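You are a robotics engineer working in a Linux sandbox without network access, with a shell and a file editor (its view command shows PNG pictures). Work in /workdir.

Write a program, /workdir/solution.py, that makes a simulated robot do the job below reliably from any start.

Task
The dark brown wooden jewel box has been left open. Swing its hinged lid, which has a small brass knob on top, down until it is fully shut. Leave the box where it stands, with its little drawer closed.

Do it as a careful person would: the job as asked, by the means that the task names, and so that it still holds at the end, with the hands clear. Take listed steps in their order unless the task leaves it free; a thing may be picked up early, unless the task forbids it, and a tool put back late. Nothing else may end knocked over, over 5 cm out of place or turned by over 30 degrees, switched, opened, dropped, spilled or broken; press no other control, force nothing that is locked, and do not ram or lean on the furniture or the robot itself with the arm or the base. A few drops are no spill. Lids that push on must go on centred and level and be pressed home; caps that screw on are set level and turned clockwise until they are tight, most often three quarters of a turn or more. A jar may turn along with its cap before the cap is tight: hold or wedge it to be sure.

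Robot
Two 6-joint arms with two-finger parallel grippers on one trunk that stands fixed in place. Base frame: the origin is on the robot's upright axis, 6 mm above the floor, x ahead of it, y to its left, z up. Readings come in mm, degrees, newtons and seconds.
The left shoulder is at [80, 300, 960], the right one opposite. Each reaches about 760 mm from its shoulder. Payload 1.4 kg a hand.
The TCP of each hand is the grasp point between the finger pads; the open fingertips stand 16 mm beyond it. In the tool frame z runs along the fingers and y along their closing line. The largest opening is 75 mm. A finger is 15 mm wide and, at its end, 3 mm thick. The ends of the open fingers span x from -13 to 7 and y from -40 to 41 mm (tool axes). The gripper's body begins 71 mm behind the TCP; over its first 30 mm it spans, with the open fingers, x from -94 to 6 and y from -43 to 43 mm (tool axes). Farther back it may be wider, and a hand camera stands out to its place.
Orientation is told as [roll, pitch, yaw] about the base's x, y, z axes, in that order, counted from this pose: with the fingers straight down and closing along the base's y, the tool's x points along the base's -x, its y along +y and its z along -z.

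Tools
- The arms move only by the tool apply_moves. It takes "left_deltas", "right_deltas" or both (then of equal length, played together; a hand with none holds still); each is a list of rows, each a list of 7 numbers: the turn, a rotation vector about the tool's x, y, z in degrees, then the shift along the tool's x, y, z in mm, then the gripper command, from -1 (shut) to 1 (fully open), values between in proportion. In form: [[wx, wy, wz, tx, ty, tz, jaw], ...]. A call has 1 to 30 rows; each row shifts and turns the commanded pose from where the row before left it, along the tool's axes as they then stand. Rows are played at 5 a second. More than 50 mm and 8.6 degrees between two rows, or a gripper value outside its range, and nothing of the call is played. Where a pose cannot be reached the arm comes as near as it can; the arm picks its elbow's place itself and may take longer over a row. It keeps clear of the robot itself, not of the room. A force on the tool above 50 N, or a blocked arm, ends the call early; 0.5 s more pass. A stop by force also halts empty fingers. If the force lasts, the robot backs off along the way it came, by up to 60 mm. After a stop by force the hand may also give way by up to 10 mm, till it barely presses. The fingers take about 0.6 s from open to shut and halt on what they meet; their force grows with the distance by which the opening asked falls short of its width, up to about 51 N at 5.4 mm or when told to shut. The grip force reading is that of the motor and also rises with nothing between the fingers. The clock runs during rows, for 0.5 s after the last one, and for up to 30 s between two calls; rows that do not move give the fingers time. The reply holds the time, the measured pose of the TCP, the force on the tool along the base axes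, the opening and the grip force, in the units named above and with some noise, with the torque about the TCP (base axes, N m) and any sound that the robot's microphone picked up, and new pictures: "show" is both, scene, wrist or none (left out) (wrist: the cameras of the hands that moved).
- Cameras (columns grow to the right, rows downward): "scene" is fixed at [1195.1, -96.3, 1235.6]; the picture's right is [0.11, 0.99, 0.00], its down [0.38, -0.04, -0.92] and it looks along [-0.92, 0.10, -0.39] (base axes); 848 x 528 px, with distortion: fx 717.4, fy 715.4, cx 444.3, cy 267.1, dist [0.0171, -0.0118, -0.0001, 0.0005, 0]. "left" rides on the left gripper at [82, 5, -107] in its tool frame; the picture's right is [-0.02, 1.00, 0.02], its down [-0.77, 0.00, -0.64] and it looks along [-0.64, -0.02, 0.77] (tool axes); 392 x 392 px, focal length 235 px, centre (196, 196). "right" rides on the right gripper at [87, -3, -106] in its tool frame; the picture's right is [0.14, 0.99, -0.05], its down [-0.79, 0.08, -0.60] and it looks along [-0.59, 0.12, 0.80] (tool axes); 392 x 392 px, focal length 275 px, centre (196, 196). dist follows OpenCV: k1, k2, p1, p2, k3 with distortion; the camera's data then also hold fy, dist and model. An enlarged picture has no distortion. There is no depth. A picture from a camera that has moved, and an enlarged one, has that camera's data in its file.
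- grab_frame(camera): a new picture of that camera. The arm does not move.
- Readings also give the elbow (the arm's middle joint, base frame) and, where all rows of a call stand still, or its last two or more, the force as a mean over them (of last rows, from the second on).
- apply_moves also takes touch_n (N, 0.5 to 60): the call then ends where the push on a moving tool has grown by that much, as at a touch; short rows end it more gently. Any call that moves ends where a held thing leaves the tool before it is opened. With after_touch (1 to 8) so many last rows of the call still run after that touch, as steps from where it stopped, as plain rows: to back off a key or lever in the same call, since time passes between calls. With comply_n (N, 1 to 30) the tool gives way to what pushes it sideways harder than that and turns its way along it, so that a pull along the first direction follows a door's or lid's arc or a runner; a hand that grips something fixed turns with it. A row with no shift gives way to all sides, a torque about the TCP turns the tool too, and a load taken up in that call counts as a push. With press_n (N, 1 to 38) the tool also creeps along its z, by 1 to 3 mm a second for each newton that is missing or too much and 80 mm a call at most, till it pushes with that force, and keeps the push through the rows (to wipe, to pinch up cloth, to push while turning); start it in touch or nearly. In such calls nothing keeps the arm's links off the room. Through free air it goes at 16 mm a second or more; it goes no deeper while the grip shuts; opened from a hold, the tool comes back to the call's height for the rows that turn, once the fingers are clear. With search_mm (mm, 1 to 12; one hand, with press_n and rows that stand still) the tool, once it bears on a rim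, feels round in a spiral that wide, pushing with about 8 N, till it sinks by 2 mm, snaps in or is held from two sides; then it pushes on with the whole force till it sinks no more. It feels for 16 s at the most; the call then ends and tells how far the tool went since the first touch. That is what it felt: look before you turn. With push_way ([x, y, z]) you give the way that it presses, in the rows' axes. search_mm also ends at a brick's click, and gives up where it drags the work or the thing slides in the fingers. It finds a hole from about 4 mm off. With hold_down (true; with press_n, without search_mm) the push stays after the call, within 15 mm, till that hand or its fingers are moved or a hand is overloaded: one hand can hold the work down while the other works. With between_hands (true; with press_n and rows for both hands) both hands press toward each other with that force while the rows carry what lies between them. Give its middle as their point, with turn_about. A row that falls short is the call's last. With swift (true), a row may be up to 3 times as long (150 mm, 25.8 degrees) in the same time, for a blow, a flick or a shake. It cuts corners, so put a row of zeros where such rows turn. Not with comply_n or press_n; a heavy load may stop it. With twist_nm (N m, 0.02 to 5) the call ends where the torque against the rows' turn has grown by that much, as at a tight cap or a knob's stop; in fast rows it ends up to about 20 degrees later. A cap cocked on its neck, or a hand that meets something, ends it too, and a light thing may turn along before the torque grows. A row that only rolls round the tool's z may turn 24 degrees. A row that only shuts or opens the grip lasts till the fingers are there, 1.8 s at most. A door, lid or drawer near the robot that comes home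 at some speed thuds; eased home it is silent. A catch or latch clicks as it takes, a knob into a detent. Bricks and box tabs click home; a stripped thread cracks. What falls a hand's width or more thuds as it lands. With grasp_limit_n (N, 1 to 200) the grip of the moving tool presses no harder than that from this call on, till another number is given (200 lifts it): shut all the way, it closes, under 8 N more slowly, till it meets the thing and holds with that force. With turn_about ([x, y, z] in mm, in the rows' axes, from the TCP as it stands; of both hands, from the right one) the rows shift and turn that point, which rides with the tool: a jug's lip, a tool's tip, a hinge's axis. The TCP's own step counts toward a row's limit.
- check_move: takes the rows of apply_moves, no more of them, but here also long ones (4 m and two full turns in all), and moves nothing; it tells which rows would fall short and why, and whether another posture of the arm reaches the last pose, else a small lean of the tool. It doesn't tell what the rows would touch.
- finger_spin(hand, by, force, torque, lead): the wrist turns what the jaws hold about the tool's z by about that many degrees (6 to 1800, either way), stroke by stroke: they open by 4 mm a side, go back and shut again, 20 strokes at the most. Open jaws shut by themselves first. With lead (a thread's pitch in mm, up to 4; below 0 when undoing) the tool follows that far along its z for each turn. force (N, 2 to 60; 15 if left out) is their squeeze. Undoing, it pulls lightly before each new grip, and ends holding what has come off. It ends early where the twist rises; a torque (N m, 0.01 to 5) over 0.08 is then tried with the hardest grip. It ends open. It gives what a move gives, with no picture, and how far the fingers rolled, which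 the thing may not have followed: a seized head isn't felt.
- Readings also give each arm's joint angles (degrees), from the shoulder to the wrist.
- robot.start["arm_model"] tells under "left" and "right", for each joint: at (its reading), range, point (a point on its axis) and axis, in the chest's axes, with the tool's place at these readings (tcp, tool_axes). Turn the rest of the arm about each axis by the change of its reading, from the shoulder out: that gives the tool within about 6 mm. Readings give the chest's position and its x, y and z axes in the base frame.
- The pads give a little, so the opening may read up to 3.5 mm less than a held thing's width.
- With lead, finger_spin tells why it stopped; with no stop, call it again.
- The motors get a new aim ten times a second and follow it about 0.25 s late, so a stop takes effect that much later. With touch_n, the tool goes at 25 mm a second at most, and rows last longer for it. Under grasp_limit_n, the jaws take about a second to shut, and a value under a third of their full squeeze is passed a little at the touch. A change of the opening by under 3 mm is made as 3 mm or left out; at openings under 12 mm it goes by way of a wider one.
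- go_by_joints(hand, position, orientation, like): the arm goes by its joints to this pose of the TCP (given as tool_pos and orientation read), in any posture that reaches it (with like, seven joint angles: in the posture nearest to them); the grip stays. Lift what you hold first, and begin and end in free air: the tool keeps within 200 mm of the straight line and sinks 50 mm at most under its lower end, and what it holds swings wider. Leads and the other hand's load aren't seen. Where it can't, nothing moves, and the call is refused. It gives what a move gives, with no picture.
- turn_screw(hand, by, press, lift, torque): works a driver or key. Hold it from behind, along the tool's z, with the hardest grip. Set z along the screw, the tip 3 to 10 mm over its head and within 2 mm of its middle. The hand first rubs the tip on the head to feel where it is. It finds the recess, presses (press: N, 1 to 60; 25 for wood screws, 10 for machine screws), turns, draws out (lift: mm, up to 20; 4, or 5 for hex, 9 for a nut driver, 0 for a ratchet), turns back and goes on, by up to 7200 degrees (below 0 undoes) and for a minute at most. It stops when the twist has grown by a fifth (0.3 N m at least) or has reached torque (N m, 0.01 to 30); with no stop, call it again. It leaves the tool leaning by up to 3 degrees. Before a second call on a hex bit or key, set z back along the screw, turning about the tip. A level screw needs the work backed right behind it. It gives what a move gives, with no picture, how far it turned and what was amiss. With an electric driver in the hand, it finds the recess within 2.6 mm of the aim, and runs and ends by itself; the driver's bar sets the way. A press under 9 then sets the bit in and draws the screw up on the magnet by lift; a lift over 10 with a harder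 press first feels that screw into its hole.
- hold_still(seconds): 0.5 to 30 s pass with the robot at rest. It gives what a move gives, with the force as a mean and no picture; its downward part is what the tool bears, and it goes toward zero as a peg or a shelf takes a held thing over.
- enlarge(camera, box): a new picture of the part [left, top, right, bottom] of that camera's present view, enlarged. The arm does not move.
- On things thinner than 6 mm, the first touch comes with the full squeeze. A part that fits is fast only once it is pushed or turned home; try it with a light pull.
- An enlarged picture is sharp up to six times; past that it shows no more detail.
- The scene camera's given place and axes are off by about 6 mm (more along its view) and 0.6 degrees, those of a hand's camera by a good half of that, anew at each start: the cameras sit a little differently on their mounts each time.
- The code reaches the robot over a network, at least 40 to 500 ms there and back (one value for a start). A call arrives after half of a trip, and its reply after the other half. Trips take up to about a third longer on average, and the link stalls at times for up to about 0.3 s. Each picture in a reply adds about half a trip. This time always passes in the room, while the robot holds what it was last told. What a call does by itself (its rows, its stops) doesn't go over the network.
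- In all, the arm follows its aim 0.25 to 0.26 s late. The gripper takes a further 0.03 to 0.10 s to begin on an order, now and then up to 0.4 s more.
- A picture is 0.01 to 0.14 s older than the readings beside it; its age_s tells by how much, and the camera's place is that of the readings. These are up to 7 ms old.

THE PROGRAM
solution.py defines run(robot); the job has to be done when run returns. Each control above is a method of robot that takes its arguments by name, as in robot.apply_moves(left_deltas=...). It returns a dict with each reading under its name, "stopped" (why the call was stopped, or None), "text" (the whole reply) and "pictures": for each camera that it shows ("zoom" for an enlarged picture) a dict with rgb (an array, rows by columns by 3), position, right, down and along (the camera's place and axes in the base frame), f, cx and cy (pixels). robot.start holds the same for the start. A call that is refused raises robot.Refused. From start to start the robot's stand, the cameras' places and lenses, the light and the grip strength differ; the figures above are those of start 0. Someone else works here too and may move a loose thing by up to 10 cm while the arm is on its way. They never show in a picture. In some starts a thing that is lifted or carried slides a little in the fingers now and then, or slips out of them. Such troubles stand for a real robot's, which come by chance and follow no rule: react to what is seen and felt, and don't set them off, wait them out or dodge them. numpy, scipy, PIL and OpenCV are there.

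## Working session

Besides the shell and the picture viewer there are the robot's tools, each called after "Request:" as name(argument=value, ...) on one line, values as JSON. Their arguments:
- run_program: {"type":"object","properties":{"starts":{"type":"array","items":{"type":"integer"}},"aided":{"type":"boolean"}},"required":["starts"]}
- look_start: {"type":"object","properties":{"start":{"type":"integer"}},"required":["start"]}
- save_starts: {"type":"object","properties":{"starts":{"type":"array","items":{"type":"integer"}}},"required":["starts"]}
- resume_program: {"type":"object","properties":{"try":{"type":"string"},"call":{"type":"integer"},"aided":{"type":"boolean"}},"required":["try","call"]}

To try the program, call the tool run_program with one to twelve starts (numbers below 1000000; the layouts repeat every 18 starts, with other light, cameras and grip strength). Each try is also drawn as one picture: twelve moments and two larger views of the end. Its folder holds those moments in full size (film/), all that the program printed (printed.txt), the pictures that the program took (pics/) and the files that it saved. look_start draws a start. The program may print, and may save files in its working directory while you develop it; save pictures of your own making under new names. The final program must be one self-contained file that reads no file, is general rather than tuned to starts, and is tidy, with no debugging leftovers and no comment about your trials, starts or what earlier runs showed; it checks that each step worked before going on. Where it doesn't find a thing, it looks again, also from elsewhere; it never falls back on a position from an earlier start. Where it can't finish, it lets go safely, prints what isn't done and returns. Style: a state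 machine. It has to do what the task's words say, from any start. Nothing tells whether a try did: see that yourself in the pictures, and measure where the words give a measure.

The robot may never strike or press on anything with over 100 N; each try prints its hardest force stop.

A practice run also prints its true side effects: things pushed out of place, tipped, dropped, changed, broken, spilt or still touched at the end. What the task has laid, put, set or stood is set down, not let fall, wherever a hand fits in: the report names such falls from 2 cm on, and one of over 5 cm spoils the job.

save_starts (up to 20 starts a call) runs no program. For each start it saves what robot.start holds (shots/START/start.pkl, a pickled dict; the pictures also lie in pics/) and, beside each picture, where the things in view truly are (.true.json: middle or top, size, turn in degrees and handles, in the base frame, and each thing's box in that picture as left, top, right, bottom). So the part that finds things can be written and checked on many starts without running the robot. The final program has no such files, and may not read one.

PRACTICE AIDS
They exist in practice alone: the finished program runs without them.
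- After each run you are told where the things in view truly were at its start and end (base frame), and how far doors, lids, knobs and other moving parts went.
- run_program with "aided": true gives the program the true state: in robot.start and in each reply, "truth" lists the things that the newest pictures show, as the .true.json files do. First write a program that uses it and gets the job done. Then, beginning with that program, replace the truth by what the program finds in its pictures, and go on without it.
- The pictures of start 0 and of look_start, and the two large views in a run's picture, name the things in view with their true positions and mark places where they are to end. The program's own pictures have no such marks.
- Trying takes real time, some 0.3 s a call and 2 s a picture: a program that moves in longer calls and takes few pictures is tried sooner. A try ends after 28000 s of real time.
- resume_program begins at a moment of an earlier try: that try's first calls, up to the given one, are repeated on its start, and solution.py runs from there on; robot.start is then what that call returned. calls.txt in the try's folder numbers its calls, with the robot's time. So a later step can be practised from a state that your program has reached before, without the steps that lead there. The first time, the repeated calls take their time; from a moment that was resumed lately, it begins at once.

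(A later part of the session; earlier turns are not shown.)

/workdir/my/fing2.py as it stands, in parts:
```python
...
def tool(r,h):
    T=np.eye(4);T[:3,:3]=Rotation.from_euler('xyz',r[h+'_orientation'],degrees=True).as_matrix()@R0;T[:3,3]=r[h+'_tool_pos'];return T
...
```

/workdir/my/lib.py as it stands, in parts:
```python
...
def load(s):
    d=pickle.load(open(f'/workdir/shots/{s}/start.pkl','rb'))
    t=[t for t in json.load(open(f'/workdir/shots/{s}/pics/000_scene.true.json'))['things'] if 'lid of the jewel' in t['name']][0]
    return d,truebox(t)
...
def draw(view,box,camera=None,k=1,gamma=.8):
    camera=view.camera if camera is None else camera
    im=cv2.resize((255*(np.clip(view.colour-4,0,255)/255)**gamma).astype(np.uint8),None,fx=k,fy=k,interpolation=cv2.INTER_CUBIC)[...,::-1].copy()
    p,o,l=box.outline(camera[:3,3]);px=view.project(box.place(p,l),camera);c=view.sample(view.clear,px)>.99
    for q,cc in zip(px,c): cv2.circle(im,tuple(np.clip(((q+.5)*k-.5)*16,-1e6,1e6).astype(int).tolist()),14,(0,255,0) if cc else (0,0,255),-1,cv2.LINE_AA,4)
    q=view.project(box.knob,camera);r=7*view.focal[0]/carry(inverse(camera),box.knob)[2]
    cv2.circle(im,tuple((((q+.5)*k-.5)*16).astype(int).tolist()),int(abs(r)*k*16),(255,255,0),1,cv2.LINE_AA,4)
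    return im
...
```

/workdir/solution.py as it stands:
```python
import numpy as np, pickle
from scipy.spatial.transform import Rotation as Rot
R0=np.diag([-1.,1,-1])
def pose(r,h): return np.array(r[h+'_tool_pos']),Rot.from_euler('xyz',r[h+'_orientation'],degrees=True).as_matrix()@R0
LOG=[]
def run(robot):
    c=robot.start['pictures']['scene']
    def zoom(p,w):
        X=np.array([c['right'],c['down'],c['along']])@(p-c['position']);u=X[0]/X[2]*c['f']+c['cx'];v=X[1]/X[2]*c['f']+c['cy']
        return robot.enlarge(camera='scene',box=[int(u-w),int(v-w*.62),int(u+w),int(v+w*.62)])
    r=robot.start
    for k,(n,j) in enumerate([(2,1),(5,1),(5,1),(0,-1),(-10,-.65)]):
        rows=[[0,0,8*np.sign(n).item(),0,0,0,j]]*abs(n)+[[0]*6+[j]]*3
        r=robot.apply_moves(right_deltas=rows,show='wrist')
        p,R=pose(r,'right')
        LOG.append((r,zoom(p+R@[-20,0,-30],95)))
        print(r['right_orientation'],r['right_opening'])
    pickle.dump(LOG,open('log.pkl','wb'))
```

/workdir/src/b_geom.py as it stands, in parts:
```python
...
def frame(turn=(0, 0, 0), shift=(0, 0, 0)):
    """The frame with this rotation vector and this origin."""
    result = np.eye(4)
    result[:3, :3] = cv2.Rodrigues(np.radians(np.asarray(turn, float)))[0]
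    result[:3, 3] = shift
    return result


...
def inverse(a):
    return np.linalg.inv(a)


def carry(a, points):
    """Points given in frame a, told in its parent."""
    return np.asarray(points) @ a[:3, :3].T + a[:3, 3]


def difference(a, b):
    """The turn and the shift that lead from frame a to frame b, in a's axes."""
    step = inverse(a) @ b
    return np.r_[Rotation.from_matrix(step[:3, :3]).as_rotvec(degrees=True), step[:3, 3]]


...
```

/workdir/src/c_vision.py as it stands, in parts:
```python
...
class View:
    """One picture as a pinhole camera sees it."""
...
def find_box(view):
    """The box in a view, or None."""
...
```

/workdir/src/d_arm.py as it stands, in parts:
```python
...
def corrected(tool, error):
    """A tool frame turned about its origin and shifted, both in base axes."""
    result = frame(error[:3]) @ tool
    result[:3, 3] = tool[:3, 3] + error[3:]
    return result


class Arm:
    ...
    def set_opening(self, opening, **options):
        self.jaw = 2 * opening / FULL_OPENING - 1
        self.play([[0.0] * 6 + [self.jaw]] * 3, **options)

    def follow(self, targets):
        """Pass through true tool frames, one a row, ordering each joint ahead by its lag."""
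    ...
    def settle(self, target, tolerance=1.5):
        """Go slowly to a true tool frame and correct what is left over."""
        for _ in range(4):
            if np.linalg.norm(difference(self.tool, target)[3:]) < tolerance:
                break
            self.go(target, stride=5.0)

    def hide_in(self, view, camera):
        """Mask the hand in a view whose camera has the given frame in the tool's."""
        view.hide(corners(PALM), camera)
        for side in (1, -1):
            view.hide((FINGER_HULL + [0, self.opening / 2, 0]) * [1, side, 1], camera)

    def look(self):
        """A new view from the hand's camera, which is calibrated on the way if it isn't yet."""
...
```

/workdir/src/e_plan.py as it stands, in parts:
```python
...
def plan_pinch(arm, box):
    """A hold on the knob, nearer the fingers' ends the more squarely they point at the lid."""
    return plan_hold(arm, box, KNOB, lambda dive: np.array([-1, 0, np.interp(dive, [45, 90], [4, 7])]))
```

```bash
cd /workdir/src; cat > f_job.py <<'EOF'


# ---------------------------------------------------------------- the job

class State(Enum):
    FIND = auto()
    PLAN = auto()
    APPROACH = auto()
    AIM = auto()
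    PINCH = auto()
    SWING = auto()
    RELEASE = auto()
    CHECK = auto()
    END = auto()


class Job:
    def __init__(self, robot):
        self.robot = robot
        self.arms = [Arm(robot, side) for side in ("left", "right")]

    def scene(self):
        return View(self.robot.grab_frame(camera="scene")["pictures"]["scene"])

    def sight(self, spread, sweep=0):
        fit = self.arm.sight(self.box, spread, sweep)
        self.arm.error, self.box = fit.values[:6], self.box.at(fit.values[6])

    def find(self):
        self.box = find_box(self.scene())
        return State.PLAN

    def plan(self):
        plans = [(arm, plan_pinch(arm, self.box)) for arm in self.arms]
        self.arm, self.hold = max((p for p in plans if p[1]), key=lambda p: p[1].shut_dive + 0.2 * p[1].open_dive)
        return State.APPROACH

    def approach(self):
        arm = self.arm
        arm.look()
        arm.go(frame(shift=(0, 0, max(0, self.box.z + 140 - arm.tool[2, 3]))) @ arm.tool)
        arm.go(self.hold.tool(self.box, 20, 80, 50))
        self.sight((4, 15, 1), 5)
        return State.AIM

    def aim(self):
        arm = self.arm
        self.hold = plan_pinch(arm, self.box) or self.hold
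        print(arm.side, self.hold)
        arm.set_opening(38)
        arm.go(self.hold.tool(self.box, off=40))
        self.sight((2, 5, 0.5))
        for off in (15, 0):
            arm.settle(self.hold.tool(self.box, off=off))
            self.sight((0.5, 3, 0.5))
        arm.settle(self.hold.tool(self.box))
        return State.PINCH

    def pinch(self):
        self.arm.set_opening(0, grasp_limit_n=8)
        self.arm.set_opening(0)
        self.arm.look()
        return State.SWING

    def swing(self):
        arm = self.arm
        angles = np.arange(self.box.angle - 1, -4, -2.0)
        for part in np.array_split(angles, 7):
            arm.follow([self.hold.tool(self.box.at(a)) for a in part])
            self.box = self.box.at(part[-1])
            arm.sight(self.box, (2, 5, 3))
        return State.RELEASE

    def release(self):
        self.box = self.box.at(0)
        self.arm.set_opening(38)
        self.arm.go(self.hold.tool(self.box, off=40, back=15), 8)
        self.arm.go(self.hold.tool(self.box, 35, 140, 80))
        return State.CHECK

    def check(self):
        self.sight((3, 8, 5))
        return State.END


def run(robot):
    job, state = Job(robot), State.FIND
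    while state is not State.END:
        state = getattr(job, state.name.lower())()
EOF
cat > z_dev.py <<'EOF'


# ======== practice-only logging
import pickle
np.set_printoptions(suppress=True, linewidth=200, precision=1)
_LOG = []
_T = {}
def _truth(r):
    for t in r.get('truth') or []:
        if 'lid of the jewel' in t['name']:
            f = np.cross([0, 0, 1], t['axis'])
            b = Box(*t['pivot'], np.degrees(np.arctan2(f[1], f[0])), t['now'])
            _T.setdefault('first', b.at(0)); _T['now'] = b
            return np.array(b) - _T['first']
class _Spy:
    def __init__(self, robot):
        self._r = robot; self.start = robot.start; self.Refused = robot.Refused; _truth(robot.start)
    def __getattr__(self, name):
        def call(**kw):
            r = getattr(self._r, name)(**kw)
            _T['last'] = r; _T['d'] = _truth(r)
            if r.get('heard'): print('  HEARD', r['heard'])
            if r.get('stopped'): print('  STOPPED', r['stopped'])
            extra = [k for k in r if not k.startswith(('left', 'right', 'chest')) and k not in ('stopped', 'text', 't', 'truth', 'pictures', 'heard')]
            if extra and name == 'apply_moves': print('  NOTE', [(k, r[k]) for k in extra])
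            return r
        return call
_follow, _sight, _open, _run = Arm.follow, Arm.sight, Arm.set_opening, run
def _f(self, targets, *a, **k):
    _follow(self, targets, *a, **k); r = _T['last']
    print(f"  move t={r['t']} n={len(targets)} left-over", difference(self.tool, targets[-1]), 'F', r[self.side + '_contact_force'], 'op', self.opening, 'true', _T['d'])
def _s(self, box, *a, **k):
    before = self.error.copy(); fit = _sight(self, box, *a, **k)
    b = box.at(fit.values[6]); tool = corrected(self.reading, fit.values[:6])
    print('  sight', fit.values, f'share {fit.share:.2f} n {fit.count} knob in tool', carry(inverse(tool), b.knob))
    _LOG.append(dict(pic=_T['last']['pictures'][self.side], box=tuple(box), values=fit.values, before=before, reading=self.reading, mount=self.mount, opening=self.opening, side=self.side, true=tuple(_T.get('now', ())), args=(a, k), state=_T.get('state')))
    return fit
def _o(self, opening, **k):
    _open(self, opening, **k); print('  jaws', opening, self.opening, _T['last'][self.side + '_grasp_force'], 'true', _T['d'])
Arm.follow, Arm.sight, Arm.set_opening = _f, _s, _o
def _wrap(name):
    f = getattr(Job, name)
    def g(self):
        _T['state'] = name
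        print(name.upper(), np.array(getattr(self, 'box', None) or ()))
        return f(self)
    setattr(Job, name, g)
for _st in State:
    if hasattr(Job, _st.name.lower()): _wrap(_st.name.lower())
def run(robot):
    try: _run(_Spy(robot))
    finally:
        pickle.dump(_LOG, open('log.pkl', 'wb'))
        print('\n' * 2500)
EOF
cd ..; cat > my/build.sh <<'EOF'
#!/bin/sh
cd /workdir
if [ "$1" = dev ]; then cat src/[a-f]_*.py src/z_dev.py $2 > solution.py; else cat src/[a-f]_*.py > solution.py; fi
python3 -c "import runpy; runpy.run_path('solution.py')"
EOF
cat > my/show.py <<'EOF'
from lib import *
import sys,types
ims=[]
for run_ in sys.argv[1:]:
  run_,*sel=run_.split(':')
  L=pickle.load(open(glob.glob(f'/workdir/runs/{run_}*/log.pkl')[0],'rb'))
  for i,e in enumerate(L):
    if sel and str(i) not in sel[0].split(',') and str(i-len(L)) not in sel[0].split(','): continue
    v=View(e['pic']);Arm.hide_in(types.SimpleNamespace(opening=e['opening']),v,e['mount'])
    im=draw(v,Box(*e['box']).at(e['values'][6]),corrected(e['reading'],e['values'][:6])@e['mount'])
    cv2.putText(im,f"{run_} {i} {e['state']}",(3,385),0,.5,(0,255,255));ims.append(im)
while len(ims)%4: ims.append(0*ims[0])
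cv2.imwrite('/workdir/my/v1.png',np.vstack([np.hstack(ims[i:i+4]) for i in range(0,len(ims),4)]))
EOF
sh my/build.sh dev
```

```text
(no output)
```

Request:
run_program(starts=[0,14], aided=true)

```text
start 0: the program ran to its end; ended at 47 s after 33 calls; force stops 0; side effects: none; picture: runs/009_start0/film.png
truly, at the start (base frame, mm): lid of the jewel box middle [679.0, 62.0, 886.0], turned to 80.0 degrees (shut 0.0, open 100.0); large pearl bead middle [418.0, 388.0, 754.0], turned 69.0 degrees; large pearl bead middle [401.0, 399.0, 754.0], turned 32.0 degrees; large pearl bead middle [413.0, 399.0, 754.0], turned 143.0 degrees; pearl dish middle [413.0, 404.0, 757.0], turned -42.0 degrees; large pearl bead middle [396.0, 409.0, 754.0], turned 69.0 degrees; large pearl bead middle [407.0, 409.0, 754.0], turned -69.0 degrees; large pearl bead middle [419.0, 409.0, 754.0], turned -106.0 degrees; large pearl bead middle [431.0, 407.0, 754.0], turned -143.0 degrees; large pearl bead middle [402.0, 419.0, 754.0], turned -5.0 degrees; large pearl bead middle [413.0, 419.0, 754.0], turned 32.0 degrees; large pearl bead middle [426.0, 418.0, 754.0], turned -5.0 degrees; large pearl bead middle [408.0, 429.0, 754.0], turned 106.0 degrees; large pearl bead middle [420.0, 429.0, 754.0], turned 180.0 degrees; tare key of the scale middle [334.0, 498.0, 763.0], slid to -0.0 (shut 0.0, open 2.0); faceted bead middle [627.0, 314.0, 750.0], turned -2.0 degrees
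truly, at the end (base frame, mm): lid of the jewel box middle [722.0, 22.0, 836.0], turned to -0.0 degrees (shut 0.0, open 100.0); jewel box middle [722.0, 22.0, 787.0], turned 52.0 degrees; drawer of the jewel box middle [734.0, 13.0, 763.0], slid to 0.0 (shut 0.0, open 70.0); beading line middle [676.0, 252.0, 747.0]; small crystal bead middle [690.0, 256.0, 747.0], turned 89.0 degrees; small crystal bead middle [694.0, 256.0, 747.0], turned 158.0 degrees; pearl bead middle [700.0, 257.0, 748.0], turned 96.0 degrees; crystal bead middle [708.0, 259.0, 748.0], turned 122.0 degrees; crystal bead middle [689.0, 269.0, 748.0], turned -156.0 degrees; pearl bead middle [718.0, 261.0, 748.0], turned 118.0 degrees; pearl bead middle [688.0, 280.0, 750.0], turned -34.0 degrees; speckled bead middle [683.0, 288.0, 751.0], turned -125.0 degrees; speckled bead middle [695.0, 286.0, 751.0], turned -94.0 degrees; small crystal bead middle [676.0, 302.0, 748.0], turned -35.0 degrees; faceted bead middle [627.0, 314.0, 750.0], turned -2.0 degrees; crystal bead middle [695.0, 302.0, 750.0], turned -29.0 degrees
truly, parts that move: lid of the jewel box turns from 0 (shut) to 100 (open) degrees: 80 at the start, -0 to 80 on the way, -0 at the end; tare key of the scale slides from 0 (shut) to 2 (open) mm: -0 at the start, -0 to -0 on the way, -0 at the end; drawer of the jewel box slides from 0 (shut) to 70 (open) mm: 0 at the start, 0 to 0 on the way, 0 at the end

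start 14: the program ran to its end; ended at 64 s after 41 calls; force stops 0; side effects: none; picture: runs/009_start14/film.png
truly, at the start (base frame, mm): lid of the jewel box middle [673.0, -23.0, 899.0], turned to 76.8 degrees (shut 0.0, open 100.0); large pearl bead middle [413.0, 341.0, 767.0], turned 40.0 degrees; large pearl bead middle [431.0, 333.0, 767.0], turned 78.0 degrees; large pearl bead middle [425.0, 343.0, 767.0], turned 152.0 degrees; large pearl bead middle [406.0, 350.0, 767.0], turned 78.0 degrees; large pearl bead middle [417.0, 352.0, 767.0], turned -61.0 degrees; pearl dish middle [424.0, 348.0, 770.0], turned -33.0 degrees; large pearl bead middle [410.0, 362.0, 767.0], turned 4.0 degrees; large pearl bead middle [429.0, 354.0, 767.0], turned -97.0 degrees; large pearl bead middle [422.0, 363.0, 767.0], turned 40.0 degrees; large pearl bead middle [441.0, 354.0, 767.0], turned -134.0 degrees; large pearl bead middle [415.0, 373.0, 767.0], turned 115.0 degrees; large pearl bead middle [434.0, 365.0, 767.0], turned 4.0 degrees; large pearl bead middle [427.0, 374.0, 767.0], turned -171.0 degrees; tare key of the scale middle [346.0, 430.0, 777.0], slid to -0.0 (shut 0.0, open 2.0); sorting dish middle [514.0, 446.0, 770.0], turned -39.0 degrees
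truly, at the end (base frame, mm): lid of the jewel box middle [724.0, -50.0, 849.0], turned to -0.0 degrees (shut 0.0, open 100.0); large pearl bead middle [413.0, 341.0, 767.0], turned 40.0 degrees; large pearl bead middle [431.0, 333.0, 767.0], turned 78.0 degrees; large pearl bead middle [425.0, 343.0, 767.0], turned 152.0 degrees; large pearl bead middle [406.0, 350.0, 767.0], turned 78.0 degrees; large pearl bead middle [417.0, 352.0, 767.0], turned -61.0 degrees; pearl dish middle [424.0, 348.0, 770.0], turned -33.0 degrees; large pearl bead middle [410.0, 362.0, 767.0], turned 4.0 degrees; large pearl bead middle [429.0, 354.0, 767.0], turned -97.0 degrees; large pearl bead middle [422.0, 363.0, 767.0], turned 40.0 degrees; large pearl bead middle [441.0, 354.0, 767.0], turned -134.0 degrees; large pearl bead middle [415.0, 373.0, 767.0], turned 115.0 degrees; large pearl bead middle [434.0, 365.0, 767.0], turned 4.0 degrees; large pearl bead middle [427.0, 374.0, 767.0], turned -171.0 degrees; tare key of the scale middle [346.0, 430.0, 777.0], slid to -0.0 (shut 0.0, open 2.0); sorting dish middle [514.0, 446.0, 770.0], turned -39.0 degrees
truly, parts that move: lid of the jewel box turns from 0 (shut) to 100 (open) degrees: 76.8 at the start, -0 to 76.8 on the way, -0 at the end; tare key of the scale slides from 0 (shut) to 2 (open) mm: -0 at the start, -0 to -0 on the way, -0 at the end
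```

```bash
cd /workdir && wc -l src/* && cat src/a_head.py src/b_geom.py src/c_vision.py
```

```text
   37 src/a_head.py
  113 src/b_geom.py
  210 src/c_vision.py
  177 src/d_arm.py
   39 src/e_plan.py
   89 src/f_job.py
   54 src/z_dev.py
  719 total
"""Shut the jewel box: pinch the brass knob and ease the lid down about its hinge.

A model of the box is fitted to the scene picture to learn where the hinge is. The same model,
fitted to the hand camera's pictures, tells where the fingers truly are against the box.
Lengths are in mm and angles in degrees; a frame is a 4 x 4 matrix.
"""
import itertools
from collections import namedtuple
from enum import Enum, auto

import cv2
import numpy as np
from scipy.ndimage import gaussian_filter1d, map_coordinates
from scipy.spatial.transform import Rotation

# The box in its hinge frame (x to the front, y along the hinge, z up), as opposite corners.
BODY = np.array([[1.0, -80.0, -86.0], [111.0, 80.0, -1.0]])
HOLLOW = np.array([[9.0, -72.0, -34.0], [103.0, 72.0, -1.0]])
LID = np.array([[1.0, -80.0, 0.0], [111.0, 80.0, 12.0]])
BODY_ROUNDING, LID_ROUNDING = 1.0, 3.0
KNOB = np.array([95.0, 0.0, 23.0])
KNOB_WIDTH = 14.0

# The hand in its tool frame; a finger's y counts outward from its pad.
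FULL_OPENING = 75.0
FINGER_EDGES = [([7, 3.1, 5], [7, 6.3, -13]), ([7, 7.3, -16], [7, 18.6, -43]),
                ([-41.2, 0, -37], [-18.6, 0, -1]), ([-18.6, 0, -1], [-8.3, 0, 11])]
FINGER_HULL = np.array([[7, 0, 10], [7, 3, 10], [-4, 0, 16], [-4, 3, 16], [7, 0, -72], [7, 26, -56],
                        [7, 26, -72], [-19, 0, -1], [-92, 26, -50], [-92, 6, -72]], float)
PALM = np.array([[-94.0, -48.0, -85.0], [7.0, 48.0, -63.0]])
FINGERTIP = np.array([2.0, 0.0, 11.0])
TO_CAMERA = np.array([0.6, 0.0, -0.8])

# The arms.
CHEST = np.array([0.0, 0.0, 960.0])
SEARCH_RADIUS = 1100.0
USUAL_LAG = np.array([0.2, 0.9, 0.8, 0.6, 0.1, 0.1])


# ---------------------------------------------------------------- geometry

def frame(turn=(0, 0, 0), shift=(0, 0, 0)):
    """The frame with this rotation vector and this origin."""
    result = np.eye(4)
    result[:3, :3] = cv2.Rodrigues(np.radians(np.asarray(turn, float)))[0]
    result[:3, 3] = shift
    return result


def frame_of_axes(axes, origin):
    return frame(Rotation.from_matrix(np.transpose(axes)).as_rotvec(degrees=True), origin)


def inverse(a):
    return np.linalg.inv(a)


def carry(a, points):
    """Points given in frame a, told in its parent."""
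    return np.asarray(points) @ a[:3, :3].T + a[:3, 3]


def difference(a, b):
    """The turn and the shift that lead from frame a to frame b, in a's axes."""
    step = inverse(a) @ b
    return np.r_[Rotation.from_matrix(step[:3, :3]).as_rotvec(degrees=True), step[:3, 3]]


def unit(v):
    return v / np.maximum(np.linalg.norm(v, axis=-1, keepdims=True), 1e-9)


def corners(block):
    return np.array(list(itertools.product(*block.T)))


def block_edges(block, rounding):
    """Points along the twelve edges of a rounded block's core, with the edges' directions."""
    core = block + [[rounding], [-rounding]]
    points, directions = [], []
    for a, b in itertools.combinations(corners(core), 2):
        if np.count_nonzero(a != b) == 1:
            count = max(1, int(np.linalg.norm(b - a) / 4))
            points.append(a + np.outer((np.arange(count) + 0.5) / count, b - a))
            directions.append(np.tile(unit(b - a), (count, 1)))
    return np.vstack(points), np.vstack(directions)


def ray_span(eye, points, block):
    """Where the rays from the eye through the points enter and leave a block (1 = at the point)."""
    rays = points - eye
    t = (block[:, None] - eye) / np.where(np.abs(rays) < 1e-9, 1e-9, rays)
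    return t.min(axis=0).max(axis=1), t.max(axis=0).min(axis=1)


class Box(namedtuple("Box", "x y z yaw angle")):
    """The middle of the hinge, the way the box faces and how far its lid is open."""

    PARTS = [(*block_edges(block, rounding), rounding, block is LID) for block, rounding
             in ((BODY, BODY_ROUNDING), (HOLLOW, 0.0), (LID, LID_ROUNDING))]

    @property
    def hinge(self):
        return frame((0, 0, self.yaw), self[:3])

    @property
    def lid(self):
        return self.hinge @ frame((0, -self.angle, 0))

    @property
    def knob(self):
        return carry(self.lid, KNOB)

    def at(self, angle):
        return self._replace(angle=angle)

    def place(self, points, on_lid):
        return np.where(on_lid[:, None], carry(self.lid, points), carry(self.hinge, points))

    def corners(self):
        return np.vstack([carry(self.hinge, corners(BODY)), carry(self.lid, corners(LID))])

    def shows_wood(self, eye, points):
        """Whether the eye sees wood towards each point, and not the lining or the room."""
        def span(part, block):
            return ray_span(carry(inverse(part), eye), carry(inverse(part), points), block)

        lid_in, lid_out = span(self.lid, LID)
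        body_in, body_out = span(self.hinge, BODY)
        hollow_in, hollow_out = span(self.hinge, HOLLOW)
        height_out = eye[2] + hollow_out * (points[:, 2] - eye[2]) - self.z
        lining = ((hollow_in < hollow_out) & (hollow_in < body_in + 1e-6)
                  & (height_out < HOLLOW[0, 2] + 0.01))
        return (lid_in < lid_out) | ((body_in < body_out) & ~lining)

    def outline(self, eye):
        """Where the wood ends as seen from the eye: points, outward directions and whether they
        are on the lid, each in the frame of its part."""
        found = []
        for points, directions, rounding, on_lid in self.PARTS:
            part = self.lid if on_lid else self.hinge
            across = unit(np.cross(directions, points - carry(inverse(part), eye)))
            for outward in (across, -across):
                edge = points + rounding * outward
                keep = (self.shows_wood(eye, carry(part, edge - 2.0 * outward))
                        & self.shows_wood(eye, carry(part, edge - 0.3 * outward))
                        & ~self.shows_wood(eye, carry(part, edge + (0.3 + rounding / 2) * outward))
                        & ~self.shows_wood(eye, carry(part, edge + 3.0 * outward)))
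                found.append((edge[keep], outward[keep], np.full(keep.sum(), on_lid)))
        return [np.concatenate(column) for column in zip(*found)]


# ---------------------------------------------------------------- vision

class View:
    """One picture as a pinhole camera sees it."""

    def __init__(self, picture):
        rgb = np.ascontiguousarray(picture["rgb"], np.uint8)
        self.focal = np.array([picture["f"], picture.get("fy", picture["f"])])
        self.centre = np.array([picture["cx"], picture["cy"]]) - 0.5
        self.clear = np.ones(rgb.shape[:2], np.uint8)
        if picture.get("dist") is not None:
            matrix = np.vstack([np.c_[np.diag(self.focal), self.centre], [0, 0, 1]])
            rgb, self.clear = (cv2.undistort(image, matrix, np.asarray(picture["dist"], float))
                               for image in (rgb, self.clear))
        self.clear = cv2.erode(self.clear, np.ones((5, 5)), borderValue=0)
        axes = [picture[name] for name in ("right", "down", "along")]
        self.camera = frame_of_axes(axes, picture["position"])
        self.colour = cv2.GaussianBlur(rgb.astype(np.float32), (0, 0), 0.8) + 4
        self.darkness = -np.log(self.colour.mean(axis=2))
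        self.redness = np.log(self.colour[..., 0] / self.colour[..., 1])
        self.channels = cv2.split(self.colour)
        self.wood_traits = (self.redness, self.redness + 0.5 * self.darkness)

    def project(self, points, camera=None):
        local = carry(inverse(self.camera if camera is None else camera), points)
        return local[..., :2] / np.maximum(local[..., 2:], 5.0) * self.focal + self.centre

    def point_at(self, pixels, depth):
        rays = (np.asarray(pixels) - self.centre) / self.focal
        return carry(self.camera, depth * np.c_[rays, np.ones(len(rays))])

    def hide(self, points, camera):
        """Leave out of account what a convex thing with these corners covers."""
        hull = cv2.convexHull(self.project(points, camera).round().astype(np.int32))
        cv2.fillConvexPoly(self.clear, hull, 0)
        cv2.polylines(self.clear, [hull], True, 0, 9)

    @staticmethod
    def sample(image, pixels):
        return map_coordinates(image, [pixels[..., 1], pixels[..., 0]], output=float, order=1)

    def find_edges(self, traits, pixels, normals, reach):
        """How far along each normal the clearest edge lies at which one of the traits drops,
        and whether there is one."""
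        steps = np.arange(-reach - 2, reach + 2.1, 0.5)
        lines = pixels[:, None] + steps[:, None] * normals[:, None]

        def slope_of(image, blur):
            return gaussian_filter1d(self.sample(image, lines), blur, order=1, mode="nearest")

        drop = -np.min([slope_of(trait, 2.0) for trait in traits], axis=0)
        slope = np.linalg.norm([slope_of(channel, 1.0) for channel in self.channels], axis=0)
        before, middle, after = slope[:, :-2], slope[:, 1:-1], slope[:, 2:]
        peak = (middle > before) & (middle >= after) & (np.abs(steps[1:-1]) <= reach)
        peak &= (drop[:, 1:-1] > 0.012) & (self.sample(self.clear, lines[:, 1:-1]) > 0.99)
        best = np.argmax(peak * middle * (1 - 0.5 * (steps[1:-1] / reach) ** 2), axis=1)
        a, b, c = (v[np.arange(len(best)), best] for v in (before, middle, after))
        return steps[best + 1] + 0.25 * (c - a) / np.maximum(2 * b - a - c, 1e-6), peak.any(axis=1)


Fit = namedtuple("Fit", "values share count")


def fit_outline(view, traits, outline, guess, spread, reaches, start=None):
    """Move a model's outline onto the picture's edges, searching less far at each round.

    outline(values) gives the edges' normals and a function from values to the edges' pixels.
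    spread is how far each value may be expected to lie from its guess.
    """
    values = np.array(guess if start is None else start, float)
    share = count = 0
    for reach in reaches:
        pixels_of, normals = outline(values)
        pixels = pixels_of(values)
        in_sight = view.sample(view.clear, pixels) > 0.99
        offsets, seen = view.find_edges(traits, pixels, normals, reach)
        seen &= in_sight
        if seen.sum() < 8:
            return Fit(values, 0.0, 0)
        edges = pixels + offsets[:, None] * normals

        def misses(v):
            return np.sum((pixels_of(v) - edges) * normals, axis=1)[seen]

        for _ in range(3):
            miss = misses(values)
            slopes = np.column_stack([(misses(values + d) - miss) * 1e3 for d in np.diag(spread) / 1e3])
            weighted = slopes.T / (1 + (miss / (0.25 * reach)) ** 2)
            values = values - spread * np.linalg.solve(weighted @ slopes + np.eye(len(values)),
                                                       weighted @ miss + (values - guess) / spread)
        count = int(np.sum(np.abs(misses(values)) < 1.5))
        share = count / in_sight.sum()
    return Fit(values, share, count)


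def box_outline(view, scene_of):
    """The outline for fit_outline where scene_of(values) gives the box and the camera's frame."""
    def outline(values):
        box, camera = scene_of(values)
        points, outward, on_lid = box.outline(camera[:3, 3])

        def pixels_of(v, push=0.0):
            box, camera = scene_of(v)
            return view.project(box.place(points + push * outward, on_lid), camera)

        return pixels_of, unit(pixels_of(values, 0.5) - pixels_of(values))
    return outline


def fit_box(view, box, reaches=(12, 8, 5, 3, 3), spread=(60, 60, 60, 20, 20)):
    """Refine a guess at the box in a view whose camera is trusted."""
    outline = box_outline(view, lambda values: (Box(*values), view.camera))
    return fit_outline(view, view.wood_traits, outline, np.array(box), np.array(spread), reaches)


def settle_box(view, box):
    """The closest fit near a guess. The shine on the lid's rim makes a second edge just inside
    the true one, so of two fits alike the one with the higher lid is taken."""
    box = Box(*fit_box(view, box, (12, 8, 5, 3)).values)
    fits = [fit_box(view, box.at(box.angle + more), (3, 3, 2.5)) for more in (0, 3, 5, 7, 9)]
    return max(fits, key=lambda fit: fit.share + 0.006 * Box(*fit.values).angle)


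def wood_patches(view):
    """Masks of the large dark red patches, at several strictnesses."""
    redness, darkness = (cv2.GaussianBlur(image, (0, 0), 1.5) for image in (view.redness, view.darkness))
    pale, red = np.percentile(redness[view.clear > 0], [20, 99])
    wood_darkness = np.median(darkness[(redness >= red) & (view.clear > 0)])
    known = []
    for lighter, strictness in itertools.product((0.45, 0.25, 0.8, -0.1), (0.5, 0.35, 0.7)):
        mask = view.clear * ((redness > pale + strictness * (red - pale))
                             & (darkness > wood_darkness - lighter))
        mask = cv2.morphologyEx(mask, cv2.MORPH_OPEN, np.ones((5, 5)))
        joined = cv2.morphologyEx(mask, cv2.MORPH_CLOSE, np.ones((11, 11)))
        count, labels, stats, _ = cv2.connectedComponentsWithStats(joined)
        for label in range(1, count):
            if stats[label, 4] > 2000 and all(np.abs(stats[label, :4] - k).max() > 6 for k in known):
                known.append(stats[label, :4])
                yield mask * (labels == label)


def overlap(view, box, patch):
    """How well the box's wood and a patch coincide, from 0 to 1."""
    left, top, width, height = cv2.boundingRect(patch)
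    extremes = np.vstack([view.project(box.corners()), [[left, top], [left + width, top + height]]])
    extremes = np.clip(extremes, 0, np.array(patch.shape[::-1]) - 1)
    ticks = np.linspace(extremes.min(axis=0), extremes.max(axis=0), 32).astype(int)
    columns, rows = (grid.ravel() for grid in np.meshgrid(*ticks.T))
    wood = box.shows_wood(view.camera[:3, 3], view.point_at(np.c_[columns, rows], 500.0))
    seen, clear = patch[rows, columns] > 0, view.clear[rows, columns] > 0
    return np.sum(wood & seen) / max(1, np.sum(wood & clear | seen))


def guesses_on_patch(view, patch):
    """The poses of the box that cover a patch best."""
    left, top, width, height = cv2.boundingRect(patch)
    bounds = np.array([left, top, left + width, top + height])
    whole = np.r_[bounds[:2] > 8, bounds[2:] < np.array(patch.shape[::-1]) - 8]
    if whole.sum() < 3:
        return []
    rough = view.point_at([(bounds[:2] + bounds[2:]) / 2], view.focal[0] * 180 / width)[0]
    scored = []
    for yaw, angle in itertools.product(range(-180, 180, 12), (0, 40, 70, 90)):
        shape, place = Box(0, 0, 0, yaw, angle).corners(), rough
        for _ in range(3):
            pixels = view.project(shape + place + np.eye(4, 3)[:, None])
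            spans = np.hstack([pixels.min(axis=1), pixels.max(axis=1)])[:, whole]
            place = place + np.linalg.pinv(spans[:3] - spans[3]).T @ (bounds[whole] - spans[3])
        if np.linalg.norm(place - CHEST) < SEARCH_RADIUS:
            box = Box(*place, yaw, angle)
            scored.append((overlap(view, box, patch), box))
    return [box for score, box in sorted(scored, reverse=True)[:10] if score > 0.5]


def find_box(view):
    """The box in a view, or None."""
    best, best_score = None, 0.5
    for patch in wood_patches(view):
        for guess in guesses_on_patch(view, patch):
            fit = fit_box(view, guess, (20, 14, 10, 7, 5, 3))
            box = Box(*fit.values)
            score = fit.share * overlap(view, box, patch) * min(1, fit.count / 200)
            if -5 < box.angle < 110 and score > best_score:
                best, best_score = box, score
        if best_score > 0.75:
            break
    return best and Box(*settle_box(view, best).values)


def fit_mount(view, mount, opening):
    """Correct a hand camera's place on the tool by where it sees the fingers. None if unsure."""
    points, tangents = [], []
    for side, (a, b) in itertools.product((1, -1), FINGER_EDGES):
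        line = (np.linspace(a, b, 8) + [0, opening / 2, 0]) * [1, side, 1]
        points.append(line)
        tangents.append(np.tile(side * unit(line[-1] - line[0]), (8, 1)))
    points, tangents = np.vstack(points), np.vstack(tangents)

    def pixels_of(shift, along=0.0):
        return view.project(points + along * tangents, mount @ frame(shift=shift))

    def outline(shift):
        return pixels_of, unit(pixels_of(shift, 1.0) - pixels_of(shift))[:, ::-1] * [1, -1]

    fits = [fit_outline(view, (view.darkness,), outline, np.zeros(3), np.array([3.0, 3.0, 5.0]),
                        (12, 6, 3, 3), start) for start in itertools.product((-2, 2), (0,), (-5, 5))]
    best = max(fits, key=lambda fit: fit.count)
    return mount @ frame(shift=best.values) if best.count > 0.85 * len(points) else None
```

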